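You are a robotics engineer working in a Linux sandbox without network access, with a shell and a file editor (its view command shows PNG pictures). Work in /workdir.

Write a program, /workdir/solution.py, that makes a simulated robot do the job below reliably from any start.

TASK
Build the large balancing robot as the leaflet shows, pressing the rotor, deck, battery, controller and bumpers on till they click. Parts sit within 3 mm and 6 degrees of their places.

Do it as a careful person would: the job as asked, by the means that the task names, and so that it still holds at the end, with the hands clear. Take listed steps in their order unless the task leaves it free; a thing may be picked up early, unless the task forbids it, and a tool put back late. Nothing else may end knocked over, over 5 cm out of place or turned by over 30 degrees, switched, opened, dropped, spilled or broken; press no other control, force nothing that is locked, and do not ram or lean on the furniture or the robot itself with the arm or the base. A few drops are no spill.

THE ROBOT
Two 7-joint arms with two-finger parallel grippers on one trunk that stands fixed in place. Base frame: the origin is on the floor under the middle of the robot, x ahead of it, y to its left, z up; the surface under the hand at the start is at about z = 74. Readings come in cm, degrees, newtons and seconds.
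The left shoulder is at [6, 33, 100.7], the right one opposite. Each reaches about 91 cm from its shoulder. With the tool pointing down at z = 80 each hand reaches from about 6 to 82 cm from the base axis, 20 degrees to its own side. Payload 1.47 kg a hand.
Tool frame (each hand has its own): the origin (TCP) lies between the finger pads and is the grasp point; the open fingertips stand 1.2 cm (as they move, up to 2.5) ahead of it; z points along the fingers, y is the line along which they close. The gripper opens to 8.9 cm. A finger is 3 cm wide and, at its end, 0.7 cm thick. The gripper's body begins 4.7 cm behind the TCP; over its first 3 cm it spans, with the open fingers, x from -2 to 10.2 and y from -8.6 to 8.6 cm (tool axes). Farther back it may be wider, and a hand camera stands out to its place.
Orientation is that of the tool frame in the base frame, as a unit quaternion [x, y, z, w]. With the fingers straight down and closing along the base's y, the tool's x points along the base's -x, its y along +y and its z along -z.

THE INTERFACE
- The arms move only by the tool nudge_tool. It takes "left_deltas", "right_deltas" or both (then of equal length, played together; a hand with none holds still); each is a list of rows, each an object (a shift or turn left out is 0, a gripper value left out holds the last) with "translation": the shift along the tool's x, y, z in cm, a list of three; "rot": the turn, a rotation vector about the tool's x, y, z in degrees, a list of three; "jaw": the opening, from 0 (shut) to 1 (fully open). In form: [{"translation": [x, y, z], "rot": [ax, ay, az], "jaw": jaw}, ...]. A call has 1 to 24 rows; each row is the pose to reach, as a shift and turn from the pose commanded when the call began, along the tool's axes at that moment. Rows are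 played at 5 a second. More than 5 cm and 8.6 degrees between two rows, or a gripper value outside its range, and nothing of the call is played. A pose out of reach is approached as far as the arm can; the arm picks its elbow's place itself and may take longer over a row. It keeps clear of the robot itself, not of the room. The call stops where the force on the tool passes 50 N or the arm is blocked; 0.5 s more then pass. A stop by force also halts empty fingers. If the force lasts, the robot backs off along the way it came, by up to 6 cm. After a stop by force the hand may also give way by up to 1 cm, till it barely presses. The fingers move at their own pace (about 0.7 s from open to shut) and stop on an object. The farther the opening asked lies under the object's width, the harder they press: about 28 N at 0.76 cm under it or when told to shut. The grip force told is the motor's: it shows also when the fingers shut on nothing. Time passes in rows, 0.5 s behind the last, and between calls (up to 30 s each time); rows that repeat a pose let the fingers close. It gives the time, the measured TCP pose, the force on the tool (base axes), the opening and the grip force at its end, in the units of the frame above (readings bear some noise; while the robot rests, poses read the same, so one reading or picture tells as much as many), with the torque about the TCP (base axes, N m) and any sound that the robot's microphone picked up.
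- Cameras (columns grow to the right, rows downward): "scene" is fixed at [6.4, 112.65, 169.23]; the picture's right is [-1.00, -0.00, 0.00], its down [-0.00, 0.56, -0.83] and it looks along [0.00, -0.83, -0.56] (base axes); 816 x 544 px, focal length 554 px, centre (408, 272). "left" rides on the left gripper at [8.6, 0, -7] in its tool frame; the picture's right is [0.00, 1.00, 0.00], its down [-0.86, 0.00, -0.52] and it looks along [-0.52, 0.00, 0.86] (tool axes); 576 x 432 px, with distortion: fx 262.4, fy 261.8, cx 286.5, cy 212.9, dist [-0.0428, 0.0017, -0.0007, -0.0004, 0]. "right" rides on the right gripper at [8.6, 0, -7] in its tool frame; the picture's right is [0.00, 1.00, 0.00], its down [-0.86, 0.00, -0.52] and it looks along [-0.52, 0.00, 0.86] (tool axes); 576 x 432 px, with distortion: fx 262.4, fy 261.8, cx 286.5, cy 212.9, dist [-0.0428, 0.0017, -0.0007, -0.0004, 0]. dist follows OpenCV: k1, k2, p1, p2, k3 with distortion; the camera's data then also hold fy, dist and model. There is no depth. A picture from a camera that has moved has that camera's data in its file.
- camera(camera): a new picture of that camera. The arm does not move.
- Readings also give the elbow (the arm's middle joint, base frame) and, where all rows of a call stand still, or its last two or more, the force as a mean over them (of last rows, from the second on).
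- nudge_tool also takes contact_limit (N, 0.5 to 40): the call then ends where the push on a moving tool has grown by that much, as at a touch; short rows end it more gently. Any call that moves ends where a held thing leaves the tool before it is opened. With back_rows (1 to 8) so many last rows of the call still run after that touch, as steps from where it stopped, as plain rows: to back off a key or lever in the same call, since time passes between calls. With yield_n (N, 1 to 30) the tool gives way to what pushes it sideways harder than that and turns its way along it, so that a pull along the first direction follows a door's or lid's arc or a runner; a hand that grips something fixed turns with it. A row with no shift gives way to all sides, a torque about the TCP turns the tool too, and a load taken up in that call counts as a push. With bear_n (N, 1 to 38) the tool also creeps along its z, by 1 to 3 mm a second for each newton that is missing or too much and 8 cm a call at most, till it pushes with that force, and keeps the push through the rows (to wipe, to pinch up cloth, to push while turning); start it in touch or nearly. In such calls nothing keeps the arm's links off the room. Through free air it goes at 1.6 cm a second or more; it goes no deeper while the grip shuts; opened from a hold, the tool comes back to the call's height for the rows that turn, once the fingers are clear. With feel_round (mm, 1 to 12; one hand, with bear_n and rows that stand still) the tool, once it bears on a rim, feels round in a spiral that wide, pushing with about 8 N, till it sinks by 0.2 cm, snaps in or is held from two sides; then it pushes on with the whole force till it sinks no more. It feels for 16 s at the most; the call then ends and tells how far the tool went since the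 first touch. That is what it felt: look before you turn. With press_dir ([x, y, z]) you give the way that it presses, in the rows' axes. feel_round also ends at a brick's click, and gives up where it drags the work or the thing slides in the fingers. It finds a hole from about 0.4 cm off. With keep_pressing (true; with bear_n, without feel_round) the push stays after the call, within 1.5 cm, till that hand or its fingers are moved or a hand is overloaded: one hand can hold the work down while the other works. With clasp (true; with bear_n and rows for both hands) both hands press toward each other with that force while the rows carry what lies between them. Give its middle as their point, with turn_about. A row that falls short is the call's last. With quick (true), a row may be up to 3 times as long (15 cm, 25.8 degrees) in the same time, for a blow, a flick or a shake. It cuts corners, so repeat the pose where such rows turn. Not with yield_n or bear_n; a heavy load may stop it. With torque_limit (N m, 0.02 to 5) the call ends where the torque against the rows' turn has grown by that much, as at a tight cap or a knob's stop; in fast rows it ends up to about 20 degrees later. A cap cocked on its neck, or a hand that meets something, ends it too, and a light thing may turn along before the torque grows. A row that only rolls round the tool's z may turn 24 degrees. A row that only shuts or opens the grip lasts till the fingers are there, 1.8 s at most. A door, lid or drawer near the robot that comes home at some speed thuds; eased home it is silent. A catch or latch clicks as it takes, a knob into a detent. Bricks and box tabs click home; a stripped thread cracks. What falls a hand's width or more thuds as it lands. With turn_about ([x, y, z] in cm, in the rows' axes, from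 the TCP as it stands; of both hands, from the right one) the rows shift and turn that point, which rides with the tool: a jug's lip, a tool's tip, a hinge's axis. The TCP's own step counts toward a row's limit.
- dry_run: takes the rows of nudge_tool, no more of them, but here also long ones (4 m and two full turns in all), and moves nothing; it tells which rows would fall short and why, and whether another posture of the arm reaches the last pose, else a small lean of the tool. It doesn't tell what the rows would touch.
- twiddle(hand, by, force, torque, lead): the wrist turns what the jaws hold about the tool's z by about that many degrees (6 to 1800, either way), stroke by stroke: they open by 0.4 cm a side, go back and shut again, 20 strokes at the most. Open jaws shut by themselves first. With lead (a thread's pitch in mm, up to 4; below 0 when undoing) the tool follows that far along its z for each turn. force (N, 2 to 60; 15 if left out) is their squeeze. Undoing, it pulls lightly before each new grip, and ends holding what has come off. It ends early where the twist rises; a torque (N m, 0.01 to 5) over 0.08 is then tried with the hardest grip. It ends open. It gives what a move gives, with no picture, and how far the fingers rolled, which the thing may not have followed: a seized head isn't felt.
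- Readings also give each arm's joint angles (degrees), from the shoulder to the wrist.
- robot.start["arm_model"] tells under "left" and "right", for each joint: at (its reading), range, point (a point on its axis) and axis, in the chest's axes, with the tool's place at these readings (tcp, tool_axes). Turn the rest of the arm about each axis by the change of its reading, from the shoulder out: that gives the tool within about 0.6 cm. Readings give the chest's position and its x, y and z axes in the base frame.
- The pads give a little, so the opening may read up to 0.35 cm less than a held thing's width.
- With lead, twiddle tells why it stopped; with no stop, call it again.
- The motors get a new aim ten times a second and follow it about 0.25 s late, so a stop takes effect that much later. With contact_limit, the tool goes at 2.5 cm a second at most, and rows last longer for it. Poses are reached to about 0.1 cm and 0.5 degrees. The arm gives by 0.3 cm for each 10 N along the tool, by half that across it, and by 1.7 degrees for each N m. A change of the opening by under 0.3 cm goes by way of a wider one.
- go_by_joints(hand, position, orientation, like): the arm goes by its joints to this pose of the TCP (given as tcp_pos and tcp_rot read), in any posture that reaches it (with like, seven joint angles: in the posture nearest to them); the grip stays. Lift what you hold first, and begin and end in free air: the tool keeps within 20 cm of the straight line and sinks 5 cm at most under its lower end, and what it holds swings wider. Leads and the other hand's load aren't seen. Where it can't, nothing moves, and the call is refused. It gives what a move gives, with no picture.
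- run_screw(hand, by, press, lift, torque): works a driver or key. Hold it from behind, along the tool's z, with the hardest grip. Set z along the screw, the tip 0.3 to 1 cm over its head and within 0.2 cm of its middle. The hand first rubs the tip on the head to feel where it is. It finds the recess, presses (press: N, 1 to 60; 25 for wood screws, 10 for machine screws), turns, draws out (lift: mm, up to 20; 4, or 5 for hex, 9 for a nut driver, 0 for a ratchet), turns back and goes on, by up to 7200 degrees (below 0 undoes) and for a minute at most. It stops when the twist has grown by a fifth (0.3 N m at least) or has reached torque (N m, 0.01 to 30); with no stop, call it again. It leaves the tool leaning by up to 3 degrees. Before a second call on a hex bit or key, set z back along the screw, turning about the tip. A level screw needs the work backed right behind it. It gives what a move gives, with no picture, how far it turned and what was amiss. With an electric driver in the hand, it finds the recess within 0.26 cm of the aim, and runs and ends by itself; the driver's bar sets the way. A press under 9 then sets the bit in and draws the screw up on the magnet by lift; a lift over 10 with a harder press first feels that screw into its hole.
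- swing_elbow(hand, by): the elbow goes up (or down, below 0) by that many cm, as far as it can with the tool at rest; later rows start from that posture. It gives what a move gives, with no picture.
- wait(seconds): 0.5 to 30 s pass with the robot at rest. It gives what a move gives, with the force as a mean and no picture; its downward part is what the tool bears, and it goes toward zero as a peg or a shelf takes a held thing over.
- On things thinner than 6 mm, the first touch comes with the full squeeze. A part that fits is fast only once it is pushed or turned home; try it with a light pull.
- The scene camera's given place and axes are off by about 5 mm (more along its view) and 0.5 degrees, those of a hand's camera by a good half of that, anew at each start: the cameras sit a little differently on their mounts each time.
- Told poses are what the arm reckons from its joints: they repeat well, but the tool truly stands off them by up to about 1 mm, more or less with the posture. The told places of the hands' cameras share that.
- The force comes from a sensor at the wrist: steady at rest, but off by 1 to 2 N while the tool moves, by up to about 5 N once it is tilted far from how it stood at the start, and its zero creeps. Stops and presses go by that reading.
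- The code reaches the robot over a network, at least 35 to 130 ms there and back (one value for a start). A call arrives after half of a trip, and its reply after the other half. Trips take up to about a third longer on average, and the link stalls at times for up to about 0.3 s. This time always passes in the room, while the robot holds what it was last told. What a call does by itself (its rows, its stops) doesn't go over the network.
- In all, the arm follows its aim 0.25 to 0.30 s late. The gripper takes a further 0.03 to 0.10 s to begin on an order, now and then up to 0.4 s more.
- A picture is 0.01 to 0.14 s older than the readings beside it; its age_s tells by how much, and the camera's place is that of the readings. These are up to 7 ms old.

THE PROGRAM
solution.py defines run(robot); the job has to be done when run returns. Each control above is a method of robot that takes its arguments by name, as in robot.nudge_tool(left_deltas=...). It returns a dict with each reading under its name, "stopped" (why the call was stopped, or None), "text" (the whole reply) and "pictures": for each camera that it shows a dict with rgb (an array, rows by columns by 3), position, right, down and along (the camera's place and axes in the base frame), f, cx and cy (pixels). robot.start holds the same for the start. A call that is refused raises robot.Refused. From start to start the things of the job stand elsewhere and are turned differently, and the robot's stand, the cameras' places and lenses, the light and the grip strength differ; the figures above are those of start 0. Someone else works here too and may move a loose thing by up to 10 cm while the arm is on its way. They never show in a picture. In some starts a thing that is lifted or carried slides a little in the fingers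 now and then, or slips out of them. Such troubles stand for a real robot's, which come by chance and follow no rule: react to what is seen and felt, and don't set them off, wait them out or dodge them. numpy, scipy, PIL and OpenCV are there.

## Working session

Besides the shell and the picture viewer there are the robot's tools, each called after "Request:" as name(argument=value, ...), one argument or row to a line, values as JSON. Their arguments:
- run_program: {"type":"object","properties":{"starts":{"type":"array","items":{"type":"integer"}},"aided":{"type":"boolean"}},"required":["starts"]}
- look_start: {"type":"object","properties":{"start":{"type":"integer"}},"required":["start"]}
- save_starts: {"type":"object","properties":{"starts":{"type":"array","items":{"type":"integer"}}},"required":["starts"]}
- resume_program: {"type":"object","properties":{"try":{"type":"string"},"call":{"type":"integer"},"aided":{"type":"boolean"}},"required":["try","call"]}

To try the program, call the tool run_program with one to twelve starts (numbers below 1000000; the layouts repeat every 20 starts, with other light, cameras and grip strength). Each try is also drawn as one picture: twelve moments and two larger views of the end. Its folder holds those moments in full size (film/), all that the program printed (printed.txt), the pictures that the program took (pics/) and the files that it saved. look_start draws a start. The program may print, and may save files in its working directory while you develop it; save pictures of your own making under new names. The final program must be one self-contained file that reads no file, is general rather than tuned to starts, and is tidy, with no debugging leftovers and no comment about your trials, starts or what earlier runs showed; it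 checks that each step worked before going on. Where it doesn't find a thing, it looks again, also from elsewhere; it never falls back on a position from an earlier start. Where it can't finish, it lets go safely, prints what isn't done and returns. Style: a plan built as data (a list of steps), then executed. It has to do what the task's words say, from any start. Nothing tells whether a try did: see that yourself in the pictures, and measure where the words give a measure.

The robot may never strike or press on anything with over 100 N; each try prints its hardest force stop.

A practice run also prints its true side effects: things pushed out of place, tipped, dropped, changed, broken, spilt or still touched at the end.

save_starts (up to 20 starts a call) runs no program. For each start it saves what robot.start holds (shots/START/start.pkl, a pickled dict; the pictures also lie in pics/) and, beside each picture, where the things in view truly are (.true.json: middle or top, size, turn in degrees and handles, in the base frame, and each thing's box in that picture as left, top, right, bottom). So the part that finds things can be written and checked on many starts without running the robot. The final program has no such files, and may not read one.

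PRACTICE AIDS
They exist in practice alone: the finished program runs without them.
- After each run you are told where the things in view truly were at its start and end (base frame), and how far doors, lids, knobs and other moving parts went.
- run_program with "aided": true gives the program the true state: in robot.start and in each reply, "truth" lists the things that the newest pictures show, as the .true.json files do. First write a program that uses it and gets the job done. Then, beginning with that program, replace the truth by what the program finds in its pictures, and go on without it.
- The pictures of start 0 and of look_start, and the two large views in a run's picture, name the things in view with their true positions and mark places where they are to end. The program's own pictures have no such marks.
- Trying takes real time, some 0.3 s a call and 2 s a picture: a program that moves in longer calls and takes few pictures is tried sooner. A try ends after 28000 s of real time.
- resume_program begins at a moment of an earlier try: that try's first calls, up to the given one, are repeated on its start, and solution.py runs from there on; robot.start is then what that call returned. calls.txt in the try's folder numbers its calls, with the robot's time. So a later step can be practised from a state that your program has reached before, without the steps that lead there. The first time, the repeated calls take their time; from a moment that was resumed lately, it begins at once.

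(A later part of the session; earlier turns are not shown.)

```bash
cd /workdir; ls; wc -l src/*.py
```

```text
dev
mkdev.sh
mkinj.sh
mkinj2.sh
pics
runs
shots
solution.py
src
src_old_1515
src_old_1845
src_old_1900
start0
v
  235 src/a_geom.py
  126 src/b_models.py
  216 src/c_vision.py
  121 src/d_find.py
  123 src/d_stray.py
  207 src/e_arm.py
   86 src/f_plan.py
  203 src/g_bench.py
  300 src/h_choose.py
  302 src/i_build.py
   14 src/z_main.py
 1933 total
```

```bash
cd /workdir; cat src/e_arm.py src/f_plan.py
```

```text
# ---------------------------------------------------------------- the arms

SHOULDERS = {'left': np.array([6.0, 33.0, 100.7]), 'right': np.array([6.0, -33.0, 100.7])}
WRIST_BEHIND, WRIST_ASIDE, ARM_SPAN = 24.7, 7.6, 63.3
ROLL_RANGE = 155.0
FULL_WIDTH = 8.88
DOWN = pose(pitch=180)
FINEST_STEP = np.array([0.1, 0.1, 0.1, 0.5, 0.5, 0.5])


class Setback(Exception):
    """A move did not work out; `thing` has to be found anew before the next try."""

    def __init__(self, reason, thing=None):
        super().__init__(reason)
        self.thing = thing


def tool_pose(x, y, z, yaw, lean=0.0):
    """Fingers down. At yaw 0 the camera is on the robot's side; `lean` lifts the fingers from it."""
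    return pose(x, y, z, yaw) @ pose(pitch=-lean) @ DOWN


def lean_of(T):
    return float(np.degrees(np.arccos(np.clip(-T[2, 2], -1, 1))))


def at_height(T, z):
    return raised(T, z - T[2, 3])


def backed(T, distance):
    return T @ pose(z=-distance)


def line(start, end, step):
    """A straight path in rows of at most `step` cm and 8 degrees, with a half step at each end."""
    change = untwist(inv(start) @ end)
    count = max(np.linalg.norm(change[:3]) / step, np.linalg.norm(change[3:]) / 8.0)
    steps = np.r_[0.5, np.ones(int(np.ceil(count)) - 1), 0.5] if count > 0.5 else np.ones(1)
    return [start @ twist(change * share) for share in np.cumsum(steps) / steps.sum()]


class Arm:
    """One arm with its gripper and camera.

    `pose` is where the tool reads, `aim` where it was last sent; they differ by the arm's finest step.
    While it has a `load`, `gripped` is the load's pose in the tool frame as it was gripped or last
    came to rest in the fingers, and `hold` is that pose as last measured.
    """

    def __init__(self, robot, name):
        self.robot, self.name, self.partner = robot, name, None
        self.shoulder = SHOULDERS[name]
        self.mount, self.table = np.eye(4), None
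        self.clicks, self.stopped, self.refused = 0, None, []
        self.load = self.gripped = self.hold = self.held_width = self.aim = None
        self.read(robot.start)

    def read(self, reply):
        self.pose = np.eye(4)
        self.pose[:3, :3] = Rotation.from_quat(reply[self.name + '_tcp_rot']).as_matrix()
        self.pose[:3, 3] = reply[self.name + '_tcp_pos']
        self.width = reply[self.name + '_width']
        if self.aim is None or np.any(np.abs(untwist(inv(self.aim) @ self.pose)) > 1.5 * FINEST_STEP):
            self.aim = self.pose
        if self.load:
            self.load.pose = self.pose @ self.hold

    def note(self, reply, aim):
        """Takes in the reply to a move of this arm, and checks that neither hand has lost its load."""
        self.stopped = reply['stopped']
        self.aim = None if self.stopped else aim
        self.clicks += bool(re.search('heard:.*(snap|click)', reply['text']))
        self.read(reply)
        self.partner.read(reply)
        for arm in self, self.partner:
            if arm.load and arm.width < arm.held_width / 2:
                load, arm.load = arm.load, None
                raise Setback(f'the {load.kind} left the fingers', load)

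    def look(self):
        picture = self.robot.camera(camera=self.name)['pictures'][self.name]
        view = View(picture, self.pose[:3, 3], self.mount, hand_mask(round(self.width, 1)))
        view.others, view.table = [self.partner.hand()], self.table
        return view

    def hand(self, T=None, width=None):
        """The hand as a thing in the way, where it is or at T."""
        return Thing('hand', hand_body(round(self.width if width is None else width, 1)),
                     self.pose if T is None else T)

    def distance(self, xy):
        return np.linalg.norm(xy - self.shoulder[:2], axis=-1)

    def bearing(self, point):
        dx, dy = point[:2] - self.shoulder[:2]
        return float(np.degrees(np.arctan2(dy, dx)))

    def heading(self, T):
        """The bearing of the wrist with the tool at T."""
        return self.bearing(backed(T, WRIST_BEHIND)[:3, 3])

    def roll(self, T):
        """The last joint's turn from the middle of its range, with the elbow upright."""
        x, y, _ = pose(yaw=self.heading(T), pitch=20)[:3, 0] @ T[:3, :3]
        return float(np.degrees(np.arctan2(y, x)))

    def rolled(self, x, y, z, roll):
        return tool_pose(x, y, z, self.bearing(np.array([x, y])) + roll + 180)

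    def stretch(self, T):
        """Distance from the shoulder to the wrist with the tool at T."""
        towards = T[:3, 3] - WRIST_BEHIND * T[:3, 2] - self.shoulder
        along = towards @ T[:3, 2]
        return float(np.hypot(along, np.linalg.norm(towards - along * T[:3, 2]) - WRIST_ASIDE))

    def reaches(self, T, span=ARM_SPAN):
        refused = any(np.linalg.norm(T[:2, 3] - other[:2, 3]) < 3 and np.abs(T[:3, :3] - other[:3, :3]).max() < 0.4
                      for other in self.refused)
        return 13 < self.stretch(T) <= span and abs(self.roll(T)) <= ROLL_RANGE and not refused

    def way(self, T):
        """Points of the arc round the shoulder along which the joints take the tool to T."""
        angles = np.radians(np.linspace(self.bearing(self.pose[:2, 3]), self.bearing(T[:2, 3]), 30))
        radii = np.linspace(self.distance(self.pose[:2, 3]), self.distance(T[:2, 3]), 30)
        return self.shoulder[:2] + radii[:, None] * np.c_[np.cos(angles), np.sin(angles)]

    def play(self, poses, width=None, **options):
        """One call that takes the tool through these poses."""
        rows = []
        for T in poses:
            step = untwist(inv(self.aim) @ T)
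            rows.append({'translation': step[:3].tolist(), 'rot': step[3:].tolist()})
            if width is not None:
                rows[-1]['jaw'] = float(np.clip(width / FULL_WIDTH, 0, 1))
        self.note(self.robot.nudge_tool(**{self.name + '_deltas': rows}, **options), poses[-1])

    def go(self, T, step=4.0, limit=None):
        """Goes straight to T; False if the tool was stopped, or met a force of `limit`."""
        options = {} if limit is None else {'contact_limit': limit}
        for _ in range(10):
            rows = line(self.aim, T, step)
            self.play(rows[:24], **options)
            if self.stopped or len(rows) <= 24:
                break
        return not self.stopped

    def to_height(self, z, step, limit):
        return self.go(at_height(self.aim, z), step, limit)

    def ease(self, z, step, limit):
        """Goes up or down to z, and gives way to the side where the load binds."""
        for _ in range(2):
            if self.to_height(z, step, limit):
                return True
            self.play([self.aim] * 4, yield_n=1.5)
            self.aim = self.pose
        return self.to_height(z, step, limit)

    def press(self, poses, force, **options):
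        """Goes through these poses while bearing straight down with this force."""
        self.play(poses, bear_n=force, press_dir=(-self.pose[2, :3]).tolist(), **options)
        self.aim = self.pose

    def grip(self, width):
        self.play([self.aim] * 3, width)

    def take(self, thing, hold):
        self.load, self.held_width = thing, self.width
        self.hold = self.gripped = hold

    def swing(self, T):
        """Goes to T by the joints, with the elbow upright."""
        side = -float(np.sign(self.shoulder[1]))
        for _ in range(2):
            try:
                self.note(self.robot.go_by_joints(
                    hand=self.name, position=T[:3, 3].tolist(),
                    orientation=Rotation.from_matrix(T[:3, :3]).as_quat().tolist(),
                    like=[side * self.heading(T), 0, 0, 110, 0, 70, -side * self.roll(T)]), T)
            except self.robot.Refused:
                break
            if np.linalg.norm(self.pose[:3, 3] - T[:3, 3]) < 1:
                return
        self.refused.append(T)
        raise Setback(f'the {self.name} arm did not get where it was sent')

    def hover(self, T):
        """Goes to a pose close by, across at the greater height; False if the tool met something."""
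        top = max(T[2, 3], self.aim[2, 3])
        for stage in at_height(self.aim, top), at_height(T, top), T:
            if np.any(np.abs(untwist(inv(self.aim) @ stage)) > 1.5 * FINEST_STEP) and not self.go(stage, 1.0, 6):
                return False
        return True

    def settle(self, T, tip):
        """Brings a point of the tool frame as near to its place at T as the arm's steps allow."""
        for _ in range(6):
            point = apply(self.pose, tip)
            off = np.r_[apply(T, tip) - point, untwist(T @ inv(self.pose))[3:]]
            off *= np.abs(off) > FINEST_STEP * (0.55, 0.55, 2, 0.65, 0.65, 0.65)
            if not off.any():
                break
            self.play([about(point, twist(0.7 * off)) @ self.aim])


# ---------------------------------------------------------------- the plan

@dataclass(frozen=True)
class Handling:
    """How a kind of part is gripped, in its own frame, and how it goes onto the assembly."""
    spot: tuple            # x and y of the grip, and the height of the fingertips
    widths: dict           # its width between the fingers, by the tool's yaw
    turns: int = 360       # the yaw after which it is the same again
    tumbles: int = 360     # the same for a turn about its y
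    entry: float = 0.0     # how far above its seat it first meets the assembly
    clicks: bool = False
    edge_on: bool = False  # the camera of the hand that holds it sees only its edge


ROUND = 30


def all_round(width):
    return dict.fromkeys(range(0, 360, ROUND), width)


HANDLING = {
    'floor': Handling((0, 0, FLOOR_TOP + 0.1), {90: 3.58, 270: 3.58}),
    'rotor': Handling((0, 0, 0.55), all_round(2.0), ROUND, entry=1.35, clicks=True),
    'deck': Handling((0, 1.6, 0.5), {90: 3.95, 270: 3.95}, entry=1.2, clicks=True),
    'battery': Handling((0, 0, 3.6), {0: 2.0, 90: 3.4, 180: 2.0, 270: 3.4}, 180, entry=1.1, clicks=True),
    'controller': Handling((0, 0, 0.3), {90: 4.2, 270: 4.2}, entry=0.65, clicks=True),
    'post': Handling((0, 0, 7.8), dict.fromkeys((0, 90, 180, 270), 1.6), 90, 180, entry=13.45),
    'drive face': Handling((0, 0, 10.1), {0: 0.3, 180: 0.3}, 360, 90, entry=12.1, edge_on=True),
    'plain face': Handling((0, 0, 8.5), {0: 0.3, 180: 0.3}, 180, 90, entry=12.1, edge_on=True),
    'top': Handling((0, 0, 0.42), all_round(2.5), 90, entry=1.35),
    'bumper': Handling((0, 0, 0.15), all_round(2.19), ROUND, entry=1.05, clicks=True),
}

# Where else a part that has fallen over can be pinched: a point, the axis of closing and the width.
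X, Y, Z = np.eye(3)
DIAMETERS = [pose(yaw=yaw)[:3, 0] for yaw in range(0, 180, ROUND)]
FACE_PINCHES = [(apply(about((0, 0, POST_LENGTH / 2), pose(pitch=turn)), point), axis, width)
                for turn in (0, 90, 180, 270)
                for point, axis, width in (((0, 0, 0.6), X if turn % 180 else Z, 1.2), ((0, 0, 0.6), Y, 0.3),
                                           ((5.2, 0, 0.9), Y, 0.3))]
PINCHES = {
    'rotor': [((0, 0, 0.22), axis, 7.57) for axis in DIAMETERS] + [
        ((0, 0, 0.22) + side * axis, Z, 0.45) for axis in DIAMETERS for side in (-3.1, 3.1)],
    'deck': [((0, y, 0.2), X, 5.62) for y in (-3.5, 0, 3.5)] + [((0, 1.95, 1.0), Y, 2.55), ((0, -1.97, 0.9), Y, 2.39)] + [
        ((x, y, 0.2), Z, 0.4) for x in (-2.0, 2.0) for y in (-4.1, 4.1)],
    'battery': [((0, 0, z), axis, width) for z in (0.7, 3.15, 5.6) for axis, width in ((X, 3.4), (Y, 2.0))] + [
        ((0, 0, 3.15), Z, 6.3)],
    'controller': [((0, 0, 0.93), X, 4.2), ((0, 0, 0.93), Y, 2.6)],
    'post': [((0, 0, z), axis, 1.6) for z in (0.8, 2.5, 4.5, 7.6, 9.6, 11.3) for axis in (X, Y)],
    'drive face': FACE_PINCHES + [((0, -1.27, POST_LENGTH / 2), axis, 7.55) for axis in (X, Z)],
    'plain face': FACE_PINCHES,
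    'top': [(side * axis + 0.15 * Z, axis, 1.62) for side in (-6.49, 6.49) for axis in (X, Y)],
    'bumper': [((0, 0, z), axis, 2.19) for z in (-0.1, 0.5) for axis in DIAMETERS],
}


@dataclass(eq=False)
class Step:
    """A part and its seat in the frame of the floor plate, whose front is towards -y."""
    kind: str
    seat: np.ndarray


# Steps of the same kind may be done in any order.
DECK_Z, TOP_Z = 4.8, FLOOR_TOP + POST_LENGTH
PLAN = [
    Step('rotor', pose(0, 0, 2.68)),
    Step('deck', pose(0, 0.04, DECK_Z)),
    Step('battery', pose(0, 2.0, DECK_Z + 0.5)),
    Step('controller', pose(0, -1.94, DECK_Z + 0.58)),
    *(Step('post', pose(x, y, FLOOR_TOP)) for x, y in CORNERS),
    Step('drive face', pose(0, ROD_AT, FLOOR_TOP)),
    Step('drive face', pose(ROD_AT, 0, FLOOR_TOP, -90)),
    Step('plain face', pose(0, -ROD_AT, FLOOR_TOP)),
    Step('plain face', pose(-ROD_AT, 0, FLOOR_TOP, 90)),
    Step('top', pose(0, 0, TOP_Z)),
    *(Step('bumper', pose(x, y, TOP_Z + 0.3)) for x, y in CORNERS),
]


def tumbles(kind):
    """The turns end over end, in its own frame, after which a part is the same again."""
    return [about((0, 0, SHAPES[kind].middle[2]), pose(pitch=angle)) for angle in range(0, 360, HANDLING[kind].tumbles)]
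```

```bash
cd /workdir; cat src/g_bench.py src/h_choose.py
```

```text
# ---------------------------------------------------------------- keeping track of the table

CLEAR_Z = TABLE_Z + 16.5
SURVEY_SPOTS = {'right': (47, -24), 'left': (46, 30)}
LANDMARKS = ['floor', 'top', 'deck', 'rotor']
OTHER_THINGS = ['face rack', 'post rack', 'leaflet', 'battery', 'controller'] + 4 * ['bumper']
SEARCH_TURNS = {'leaflet': 90, 'post rack': 180, 'top': 90, 'battery': 180, 'rotor': 15, 'bumper': 15}
LOOK_ALIKE = {'floor': (0, 90, 180, 270), 'deck': (0, 180), 'controller': (0, 180)}
HAND_ENDS = np.array([[x, y, 2.5] for x in (-1.5, 1.5) for y in (-5, 5)] + [[11.2, 0, -6.1]])
SEEN, PLAINLY_SEEN, WELL_SEEN = 0.3, 0.42, 0.5


class Unfinished(Exception):
    """The job cannot go on."""


def level(things):
    """Stands things that rest on one another back on the table."""
    T = things[0].pose
    move(things, pose(*T[:2, 3], TABLE_Z, yaw_of(T)) @ inv(T))


def best_fit(things, changes, views, others, sigma, reaches):
    """Fits the things after each of these (weight, change of pose), and keeps the best fit."""
    results = []
    for weight, change in changes:
        trial = [replace(thing, pose=change @ thing.pose) for thing in things]
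        share = fit(trial, views, others + trial, sigma, reaches)
        results.append((weight * share, share, trial))
    _, share, trial = max(results, key=lambda result: result[0], default=(0, 0, things))
    return share, [thing.pose for thing in trial]


def turned(thing):
    """The changes of pose after which a thing looks nearly the same, with equal weights."""
    return [(1, thing.pose @ pose(yaw=yaw) @ inv(thing.pose)) for yaw in LOOK_ALIKE.get(thing.kind, (0,))]


def straighten(thing):
    """Names the most upright of a part's like ends its top, and lays it square if it nearly lies so."""
    T = max((thing.pose @ tumble for tumble in tumbles(thing.kind)), key=lambda T: T[2, 2])
    if HANDLING[thing.kind].turns == ROUND or (thing.kind == 'post' and T[2, 2] < 0.9):
        T = T @ pose(yaw=np.degrees(np.arctan2(-T[2, 0], T[2, 1])))
    flat = resting(thing.shape, T)
    lies_square = np.abs(apply(flat, thing.shape.corners) - apply(T, thing.shape.corners)).max() < 0.25
    thing.pose = flat if lies_square else T


class Bench:
    """The two arms, and what is known of the things on the table."""

    def __init__(self, robot):
        self.arms = right, left = [Arm(robot, name) for name in SURVEY_SPOTS]
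        right.partner, left.partner = left, right
        self.scene, self.table, self.floor = [], None, None

    def group(self, thing):
        """A thing and what stands on it."""
        return [thing] + [part for part in self.scene if part.base is thing]

    def without(self, *things):
        return [thing for thing in self.scene if thing not in things]

    def holder(self):
        return next((arm for arm in self.arms if arm.load), None)

    def passing_height(self, arm, T):
        """The TCP's height at which the hand and its load clear all that stands on the way to T."""
        ends = np.r_[HAND_ENDS, apply(arm.hold, arm.load.shape.corners)] if arm.load else HAND_ENDS
        ends = np.r_[ends @ arm.pose[:3, :3].T, ends @ T[:3, :3].T]
        hang = -ends[:, 2].min()
        radius = np.linalg.norm(ends[ends[:, 2] < 0, :2], axis=1).max()
        way = arm.way(T)
        points = np.concatenate([[[*way[0], TABLE_Z]]] + [thing.outline() for thing in self.without(arm.load)])
        apart = cdist(points[:, :2], way).min(1)
        return max(CLEAR_Z + hang, points[apart < radius + 3, 2].max() + hang + 1, points[apart < 14, 2].max() - 3)

    def carry(self, arm, T):
        """Takes the tool up, and across to above T, with room for a load to hang lower than it did."""
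        height = self.passing_height(arm, T)
        if arm.load:
            height += next((spare for spare in (3, 2, 1) if arm.reaches(at_height(T, height + spare))), 0)
        if arm.pose[2, 3] < height - 0.5:
            arm.go(at_height(arm.pose, height))
        arm.swing(at_height(T, max(height, T[2, 3])))

    def park(self, arm):
        T = arm.rolled(32, 52 * np.sign(arm.shoulder[1]), 106, 0)
        if np.linalg.norm(T[:2, 3] - arm.pose[:2, 3]) > 1:
            self.carry(arm, T)

    def travel(self, arm, T):
        self.park(arm.partner)
        self.carry(arm, T)

    def look_round(self, arm, xy, z):
        """Four views from above a spot, or from as near to it as the arm gets at its ease."""
        x, y = arm.shoulder[:2] + unit(xy - arm.shoulder[:2]) * np.clip(arm.distance(xy), 30, 56 + (107 - z) / 2)
        self.park(arm.partner)
        views = []
        for roll in np.array([135, 45, -45, -135]) * (1 if arm.roll(arm.pose) > 0 else -1):
            self.carry(arm, arm.rolled(x, y, z, roll))
            if arm.width < FULL_WIDTH - 0.5:
                arm.grip(FULL_WIDTH)
            views.append(arm.look())
        return views

    def look_at(self, xy, z):
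        return self.look_round(min((arm for arm in self.arms if not arm.load), key=lambda arm: arm.distance(xy)), xy, z)

    def overview(self, height):
        return [view for arm in self.arms if not arm.load
                for view in self.look_round(arm, np.array(SURVEY_SPOTS[arm.name], float), height)]

    def find(self, things, survey, least=0.25):
        """Moves the things, as one, to where the survey shows them; False if it shows them nowhere."""
        others = self.without(*things)
        allowed = covered(self.table.corners)
        for other in others:
            if other.pose[2, 3] < TABLE_Z + 0.5:
                allowed &= ~covered(other.outline(), 0.5)
        matches = survey.matches(things, SEARCH_TURNS.get(things[0].kind, 360), allowed, 8)
        changes = matches[1:] + [(score, change @ turn) for score, change in matches[:1]
                                 for _, turn in turned(things[0])]
        share, poses = best_fit(things, changes, survey.views, others, ON_TABLE, (4, 2, 2))
        if share > least:
            for thing, T in zip(things, poses):
                thing.pose = T
        return share > least

    def collect(self, kinds, views):
        """Adds a thing of each kind to the scene, looking again from elsewhere for any not seen."""
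        survey = Survey(views)
        if not self.table:
            table = survey.table()
            for user in self, *self.arms, *views:
                user.table = table
        for kind in kinds:
            things = unpacked(kind)
            if not self.find(things, survey):
                survey = Survey(self.overview(100))
                if not self.find(things, survey):
                    raise Unfinished(f'no {kind} is to be seen')
            self.scene += things

    def survey(self):
        """Finds everything on the table, and measures on the way how the cameras are mounted."""
        views = self.overview(107)
        self.collect(LANDMARKS, views)
        self.floor, landmarks = self.scene[0], self.scene[:]
        for arm in self.arms[::-1]:
            mark = min(landmarks[:2], key=lambda thing: arm.distance(thing.pose[:2, 3]))
            near = self.look_round(arm, mark.pose[:2, 3], 101)
            mount = calibrate(near, landmarks, self.scene, arm.mount)
            for view in views:
                if view.mount is arm.mount:
                    view.mount, view.pose = mount, view.told @ mount
            views, arm.mount = views + near, mount
        self.collect(OTHER_THINGS, views)

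    def refit(self, thing, survey, lost):
        """Brings a thing that stands on the table up to date; False if the survey does not show it."""
        things = [one for one in self.group(thing) if one is thing or one is not lost]
        others = self.without(lost, *things)
        if sum(len(Edges(view, one, others)) for view in survey.views for one in things) < 40:
            return False
        share, poses = best_fit(things, [(1, np.eye(4))], survey.views, others, ON_TABLE, (8, 4, 2, 2))
        if share < WELL_SEEN:
            before = thing.pose
            if self.find(self.group(thing), survey, max(PLAINLY_SEEN, share + 0.2)):
                if np.linalg.norm(thing.pose[:2, 3] - before[:2, 3]) < 15 or thing is lost:
                    return True
                move(self.group(thing), before @ inv(thing.pose))
        if share > SEEN:
            move(self.group(thing), poses[0] @ inv(thing.pose))
        return share > SEEN

    def trace(self, part, views):
        """Looks for a part in any attitude, then again from close by; False if it is not found."""
        others = self.without(part)
        guesses = [T for T in (part.pose, part.origin) if T is not None] + stray_poses(part.shape, views, others)
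        T, share = locate(part, guesses, views, others)
        if share > SEEN:
            near = self.look_at(apply(T, part.shape.middle)[:2], 96)
            T, share = locate(part, [T, *stray_poses(part.shape, near, others)], near, others)
        if share > WELL_SEEN:
            part.pose, part.base = T, None
            straighten(part)
        return share > WELL_SEEN

    def find_again(self, thing):
        """Looks for a thing that is not where it was: first round that place, then everywhere."""
        place = thing.middle()[:2]
        for look in (lambda: self.look_at(place, 104), lambda: self.overview(107), lambda: self.overview(98)):
            survey = Survey(look())
            for other in self.without(thing):
                if other.base is None and other.tilt() < 1 and abs(other.pose[2, 3] - TABLE_Z) < 0.3:
                    self.refit(other, survey, thing)
            if self.trace(thing, survey.views) if thing.kind in PINCHES else self.refit(thing, survey, thing):
                return
        raise Unfinished(f'the {thing.kind} is not to be found again')


# ---------------------------------------------------------------- choosing hand and grip

PICK_OPENING, PINCH_OPENING, RELEASE_OPENING = 1.6, 1.0, 0.8
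MOST_LEAN, MOST_SEATING_LEAN = 62, 30
MEETING = (44, 0, 108)
RODS = np.c_[CORNERS, np.zeros(4)]
PILLARS = [Thing('shoulder', SHAPES['shoulder'], pose(x, y, TABLE_Z)) for x, y, _ in SHOULDERS.values()]


@dataclass(eq=False)
class Grip:
    arm: Arm
    part: Thing
    tool: np.ndarray     # the tool's pose in the part's frame
    width: float
    opening: float = PICK_OPENING

    def hand(self, where):
        """The open hand, with the part at `where`."""
        return self.arm.hand(where @ self.tool, self.width + self.opening)

    def depth(self):
        """How far the part reaches in past the fingertips."""
        return tip_reach(self.width) - apply(inv(self.tool), self.part.shape.corners)[:, 2].min()


@dataclass
class Move:
    """A grip, and where its part is to go: onto the assembly, to the other hand or onto the table."""
    grip: Grip
    goal: np.ndarray       # in the floor plate's frame if there is a step, else in the base frame
    step: Step = None
    taker: Grip = None


def grip_in_use(arm):
    return Grip(arm, arm.load, inv(arm.hold), arm.held_width, RELEASE_OPENING)


def grips(arms, part, leans=(0,)):
    """The grips from above, with which a part is seated if they do not lean."""
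    x, y, z = HANDLING[part.kind].spot
    found = []
    for arm, (yaw, width), lean in itertools.product(arms, HANDLING[part.kind].widths.items(), leans):
        tips = tool_pose(x, y, z + 1.5 * abs(np.sin(np.radians(lean))), yaw, lean)
        found.append(Grip(arm, part, backed(tips, tip_reach(width)), width))
    return found


def pinches(arms, part):
    """Other grips on a part, as it lies, that keep the fingers above the table."""
    found = []
    for (point, axis, width), yaw, pitch in itertools.product(PINCHES[part.kind], (0, 180), range(-60, 61, 15)):
        closing = part.pose[:3, :3] @ axis
        tips = tool_pose(0, 0, 0, np.degrees(np.arctan2(-closing[0], closing[1])))
        tips = pose(*apply(part.pose, point)) @ turn_onto(tips[:3, 1], closing) @ tips @ pose(yaw=yaw, pitch=pitch)
        tips = tips @ pose(x=1.1 * tips[2, 0])
        if lean_of(tips) < MOST_LEAN:
            room = (tips[2, 3] - TABLE_Z - np.abs(tips[2, :2]) @ [1.5, width / 2 + 1.1]) / -tips[2, 2]
            for depth in {min(depth, room) for depth in (0.4, 1.2) if room > 0.12}:
                tool = inv(part.pose) @ backed(tips, tip_reach(width) - depth)
                found += [Grip(arm, part, tool, width, PINCH_OPENING) for arm in arms]
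    return [grip for grip in found if gap(grip.hand(part.pose), part) > 0.2]


def fingertip_holds(arms, part):
    """The ways to set the shut fingers on top of a part."""
    points = np.unique(apply(part.pose, [point for point, _, _ in PINCHES[part.kind]]).round(2), axis=0)
    leans = [pose(pitch=angle) for angle in (0, -20, 20, -40, 40)] + [pose(roll=angle) for angle in (-48, 48)]
    found = []
    for x, y, _ in points:
        top = 200 - min(cast([part], [x, y, 200] + 0.5 * side, -Z[None])[0][0] for side in (X, -X, Y, -Y))
        for yaw, lean in itertools.product(range(0, 360, 30), leans if top > TABLE_Z else ()):
            tips = tool_pose(x, y, top, yaw) @ lean
            lowest_edge = np.sign(tips[2, :2].round(3)) * [1.5, 0.6]
            found += [Grip(arm, part, inv(part.pose) @ tips @ pose(*lowest_edge, -tip_reach(0)), 0, 0) for arm in arms]
    return [grip for grip in found if gap(grip.hand(part.pose), part) > -0.15]


def awkwardness(grip, where, obstacles):
    """How bad it is to work with this grip on its part at `where`; inf if it cannot be done."""
    arm, tool, part = grip.arm, where @ grip.tool, replace(grip.part, pose=where)
    above = raised(tool, max(2, CLEAR_Z - part.lowest()))
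    if lean_of(tool) > MOST_LEAN or not (arm.reaches(tool) and arm.reaches(above, ARM_SPAN + 0.8)):
        return np.inf
    hand = grip.hand(where)
    room = min(gap(hand, other) for other in obstacles + PILLARS)
    if room < 0.15 or hand.lowest() < TABLE_Z - 0.1:
        return np.inf
    eye = apply(tool, CAMERA_MOUNT[:3, 3])
    sight = apply(where, [0, 0, 0.5]) - eye
    hidden = cast(obstacles, eye, unit(sight)[None])[0][0] < np.linalg.norm(sight) - 2
    across = max(0, np.sign(arm.shoulder[1]) * -arm.heading(tool) - 50) / 5
    return (1 / room + hidden + across + (arm.roll(tool) / 150) ** 4 + max(0, arm.stretch(above) - 55) / 5
            + lean_of(tool) / 6)


def hand_clear(grip, where):
    """The part's pose on the table, or as little above it as the hand needs."""
    return raised(where, np.clip(TABLE_Z - grip.hand(where).lowest(), 0, 1.2))


def standing(grip, xy, yaw):
    return hand_clear(grip, pose(*xy, TABLE_Z, yaw))


class Planner(Bench):
    """Works out the next move from how things stand."""

    def pickups(self, choice, also=()):
        return ranked((awkwardness(grip, grip.part.pose, [*self.without(grip.part), *also]), grip) for grip in choice)

    def held(self):
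        """The grip that a hand has already, as a pickup that costs nothing."""
        return [(0, grip_in_use(arm)) for arm in self.arms if arm.load]

    def openness(self, things):
        """For each cell of the grid, how far it is from the table's edge and from these things."""
        free = covered(self.table.corners)
        for thing in things:
            free &= ~covered(thing.outline(), 3.0 * thing.is_tall())
        return cv2.distanceTransform(np.uint8(free), cv2.DIST_L2, 5) * CELL

    def free_spots(self, part, arms, also=()):
        """A few places on the table with room for a part, in reach of these arms and near the assembly."""
        room = self.openness([*self.without(part), *also]) - np.hypot(*part.shape.corners.T[:2]).max()
        merit = np.minimum(room, 4) - np.linalg.norm(GRID - self.floor.pose[:2, 3], axis=-1) / 20
        usable = np.all([room > 0.5, *(np.abs(arm.distance(GRID) - 45) < 17 for arm in arms)], 0)
        spots = []
        while usable.any() and len(spots) < 6:
            spots.append(GRID[usable][merit[usable].argmax()])
            usable &= np.linalg.norm(GRID - spots[-1], axis=-1) > 4
        return spots

    def to_seat(self, grip, steps, known):
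        """The moves that seat a part with this grip; `known` keeps the costs already worked out."""
        grip = replace(grip, opening=RELEASE_OPENING)
        for step, yaw in itertools.product(steps, range(0, 360, HANDLING[grip.part.kind].turns)):
            seat = step.seat @ pose(yaw=yaw)
            key = grip.arm, grip.width, *(seat @ grip.tool).round(2).flat
            if key not in known:
                known[key] = awkwardness(grip, self.floor.pose @ seat, self.without(grip.part))
            if lean_of(seat @ grip.tool) < MOST_SEATING_LEAN:
                yield known[key], Move(grip, seat, step)

    def to_table(self, grip, seatings, spots):
        """The moves to a spot from which the part can be taken with one of the grips that seat it."""
        others = self.without(grip.part)
        for xy in [] if HANDLING[grip.part.kind].edge_on else spots:
            options = []
            for where in (standing(grip, xy, yaw) for yaw in range(0, 360, 30)):
                if (cost := awkwardness(grip, where, others)) < np.inf:
                    onward = [more + awkwardness(taker, where, others) for more, taker in seatings]
                    options.append((cost + min(onward), Move(grip, where)))
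            if ranked(options):
                return options
        return []

    def to_partner(self, grip, seating_cost):
        """The moves by which the other hand takes the part in the air, with a grip from its top."""
        giver, hand = grip.arm, grip.hand(np.eye(4))
        towards = unit(giver.partner.shoulder - giver.shoulder)
        for tumble, plain, short in itertools.product(tumbles(grip.part.kind), grips([giver.partner], grip.part), (0, 0.42)):
            taker = replace(plain, tool=tumble @ backed(plain.tool, short))
            if (room := min(gap(hand, one.hand(np.eye(4))) for one in (taker, replace(taker, opening=0)))) < 0.25:
                continue
            onward = min(seating_cost(plain), 15) + 1 / room + (1 - tumble[2, 2]) + 8 * short
            upright = turn_onto(grip.tool[:3, 2] - taker.tool[:3, 2], towards)
            for turn in range(0, 360, 15):
                where = pose(pitch=turn) @ upright
                where = pose(*(MEETING - apply(where, grip.part.shape.middle))) @ where
                poses = [(one.arm, backed(where @ one.tool, back)) for one in (grip, taker) for back in (0, 18)]
                if all(arm.reaches(T) and lean_of(T) < 95 for arm, T in poses):
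                    yield onward + sum((arm.roll(T) / 150) ** 4 + lean_of(T) / 90 for arm, T in poses), Move(
                        grip, where, taker=taker)

    def to_clearing(self, grip, spots, most_tilt):
        """The moves that leave a part in the open, where it sinks onto a broad side with at most this tilt."""
        part, others, size = grip.part, self.without(grip.part), grip.part.shape.high - grip.part.shape.low
        for lean in range(-60, 61, 15):
            held = replace(part, pose=tool_pose(0, 0, 0, 0, lean) @ inv(grip.tool))
            lying = replace(part, pose=resting(part.shape, held.pose))
            sinks = np.linalg.norm(untwist(inv(held.pose) @ lying.pose)[3:])
            if np.abs(lying.pose[2, :3]) @ size < 1.9 * size.min() and lying.tilt() < most_tilt and sinks < 35:
                centred = pose(*-held.middle()[:2], TABLE_Z - held.lowest()) @ held.pose
                for xy, yaw in itertools.product(spots[:2], range(0, 360, 45)):
                    where = hand_clear(grip, pose(*xy, 0, yaw) @ centred)
                    yield awkwardness(grip, where, others) + (lying.tilt() + 2 * sinks) / 5, Move(grip, where)

    def to_open(self, part):
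        """The best move that draws a hemmed-in part towards open ground; None if there is none."""
        others, outline, goals = self.without(part), part.outline(), []
        openness = np.minimum(self.openness(others), 5)

        def room(shift):
            return openness[tuple(np.round(((outline + shift)[:, :2] - GRID[0, 0]) / CELL).astype(int).T)].mean()

        lie = cv2.minAreaRect(np.float32(outline[:, :2]))[2]
        for yaw in lie + np.arange(0, 360, 22.5):
            for length in range(1, 13):
                shift = length * pose(yaw=yaw)[:3, 0]
                trial = replace(part, pose=pose(*shift + 0.2 * Z) @ part.pose)
                if min(gap(trial, other) for other in others) < -0.15 or self.table.distance(outline + shift).max() > -2:
                    break
                if length % 3 == 0 and room(shift) > room(0) + 0.15:
                    goals.append((length / 12 - room(shift), shift))
        holds = self.pickups(fingertip_holds(self.arms, part))
        for (_, shift), (_, grip) in itertools.product(ranked(goals), holds[:40]):
            if all(awkwardness(grip, pose(*share * shift) @ part.pose, others) < np.inf for share in (1, 0.66, 0.33)):
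                return Move(grip, pose(*shift) @ part.pose)
        return None

    def choose_for(self, part, steps):
        """The best move that seats this part, or else brings it nearer to that; None if there is none."""
        known = {}

        def seating_cost(grip):
            return min((cost for cost, _ in self.to_seat(grip, steps, known)), default=np.inf)

        def best(starts, way):
            onward = ((cost, ranked(way(grip))) for cost, grip in starts)
            options = ((cost + moves[0][0], moves[0][1]) for cost, moves in onward if moves)
            return next((move for _, move in ranked(itertools.islice(options, 12))), None)

        held = self.held()
        if move := best(held or self.pickups(grips(self.arms, part)), lambda grip: self.to_seat(grip, steps, known)):
            return move
        seatings = ranked((seating_cost(grip), grip) for grip in grips(self.arms, part))[:4]
        if not seatings:
            return None
        starts = held or self.pickups(grips(self.arms, part, (0, -12, 12, -24, 24)) + pinches(self.arms, part))
        spots = self.free_spots(part, self.arms)
        ways = [(starts[:30], lambda grip: self.to_table(grip, seatings, spots)),
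                (starts, lambda grip: self.to_clearing(grip, spots, part.tilt() - 30)),
                (starts, lambda grip: self.to_clearing(grip, spots, part.tilt() + 30))]
        ways.insert(3 if part.fumbles > 1 else int(part.tilt() < 45),
                    (starts, lambda grip: self.to_partner(grip, seating_cost)))
        return next(filter(None, itertools.starmap(best, ways)), None)

    def choose(self, steps, parts):
        """The next move towards one of these steps: with the part in work, else the easiest to pick up."""
        def order(part):
            return part.origin is None, min([np.inf] + [cost for cost, _ in self.pickups(grips(self.arms, part))])

        for part in [grip.part for _, grip in self.held()] or sorted(parts, key=order):
            if move := self.choose_for(part, steps) or not (self.holder() or part.base) and self.to_open(part):
                return move
        raise Unfinished(f'no hand can bring a {steps[0].kind} to its seat')

    def floor_shift(self):
        """The least shift that brings the rods within reach of the racks' arm, and the loose parts in its way."""
        rack = next(thing for thing in self.scene if thing.kind == 'face rack')
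        arm = min(self.arms, key=lambda arm: arm.distance(rack.pose[:2, 3]))
        reach = WRIST_ASIDE + np.sqrt(ARM_SPAN ** 2 - (CLEAR_Z + POST_LENGTH + WRIST_BEHIND - arm.shoulder[2]) ** 2)
        rods, plate = apply(self.floor.pose, RODS), apply(self.floor.pose, 1.17 * RODS)
        if arm.distance(rods[:, :2]).max() < reach:
            return np.zeros(3), []
        others = [(other, other.outline()) for other in self.without(self.floor) if not other.base]
        options = []
        for shift in np.mgrid[-25:25.0, -25:25.0, :1].reshape(3, -1).T:
            if arm.distance((rods + shift)[:, :2]).max() < reach - 2.5 and self.table.distance(plate + shift).max() < 0:
                there, swept = footprint(plate + shift), footprint(np.r_[plate, plate + shift])
                in_way = [other for other, points in others
                          if there.distance(points).min() < (2.5 if other.kind in HANDLING else 0.7)
                          or (other.is_tall() and swept.distance(points).min() < 0.2)]
                if all(other.kind in HANDLING for other in in_way):
                    options.append((np.linalg.norm(shift) + 6 * len(in_way), shift, in_way))
        if not options:
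            raise Unfinished('the floor plate cannot be brought within reach')
        return ranked(options)[0][1:]

    def make_room(self):
        """The next move towards a floor plate within reach that will hem no part in; None if there is none."""
        shift, in_way = self.floor_shift()
        goal = at_height(pose(*shift) @ self.floor.pose, TABLE_Z)
        built = [Thing(step.kind, SHAPES[step.kind], goal @ step.seat) for step in PLAN]
        hemmed_in = [part for part in self.scene if part.kind == PLAN[-1].kind
                     and not self.pickups(grips(self.arms, part), built)]
        parts = in_way or ([self.floor] if shift.any() else hemmed_in)
        for _, grip in self.held() or self.pickups([grip for part in parts for grip in grips(self.arms, part)]):
            part = grip.part
            places = [standing(grip, xy, yaw_of(part.pose)) for xy in self.free_spots(part, [grip.arm], built)]
            for where in [goal] if part is self.floor else places:
                if awkwardness(grip, where, self.without(part)) < np.inf:
                    return Move(grip, where)
        return None

    def watching_poses(self, arm, hover):
        """Poses from which the other hand's camera sees from the side what this arm holds at `hover`."""
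        watcher, hand, options = arm.partner, arm.hand(raised(hover, -POST_LENGTH)), []
        for yaw, lean in itertools.product(range(0, 360, 10), (20, 32)):
            T = tool_pose(0, 0, 0, yaw, lean)
            T = pose(*(apply(hover, arm.hold[:3, 3]) - apply(T @ CAMERA_MOUNT, [0, 0, 32]))) @ T
            facing = abs(np.sin(np.radians(yaw - yaw_of(hover))))
            if facing > 0.6 and watcher.reaches(T):
                if min(gap(watcher.hand(T, FULL_WIDTH), other) for other in [*self.scene, hand]) > 3.5:
                    options.append((watcher.stretch(T) / 20 - facing + (watcher.roll(T) / 150) ** 4, T))
        return [T for _, T in ranked(options)]
```

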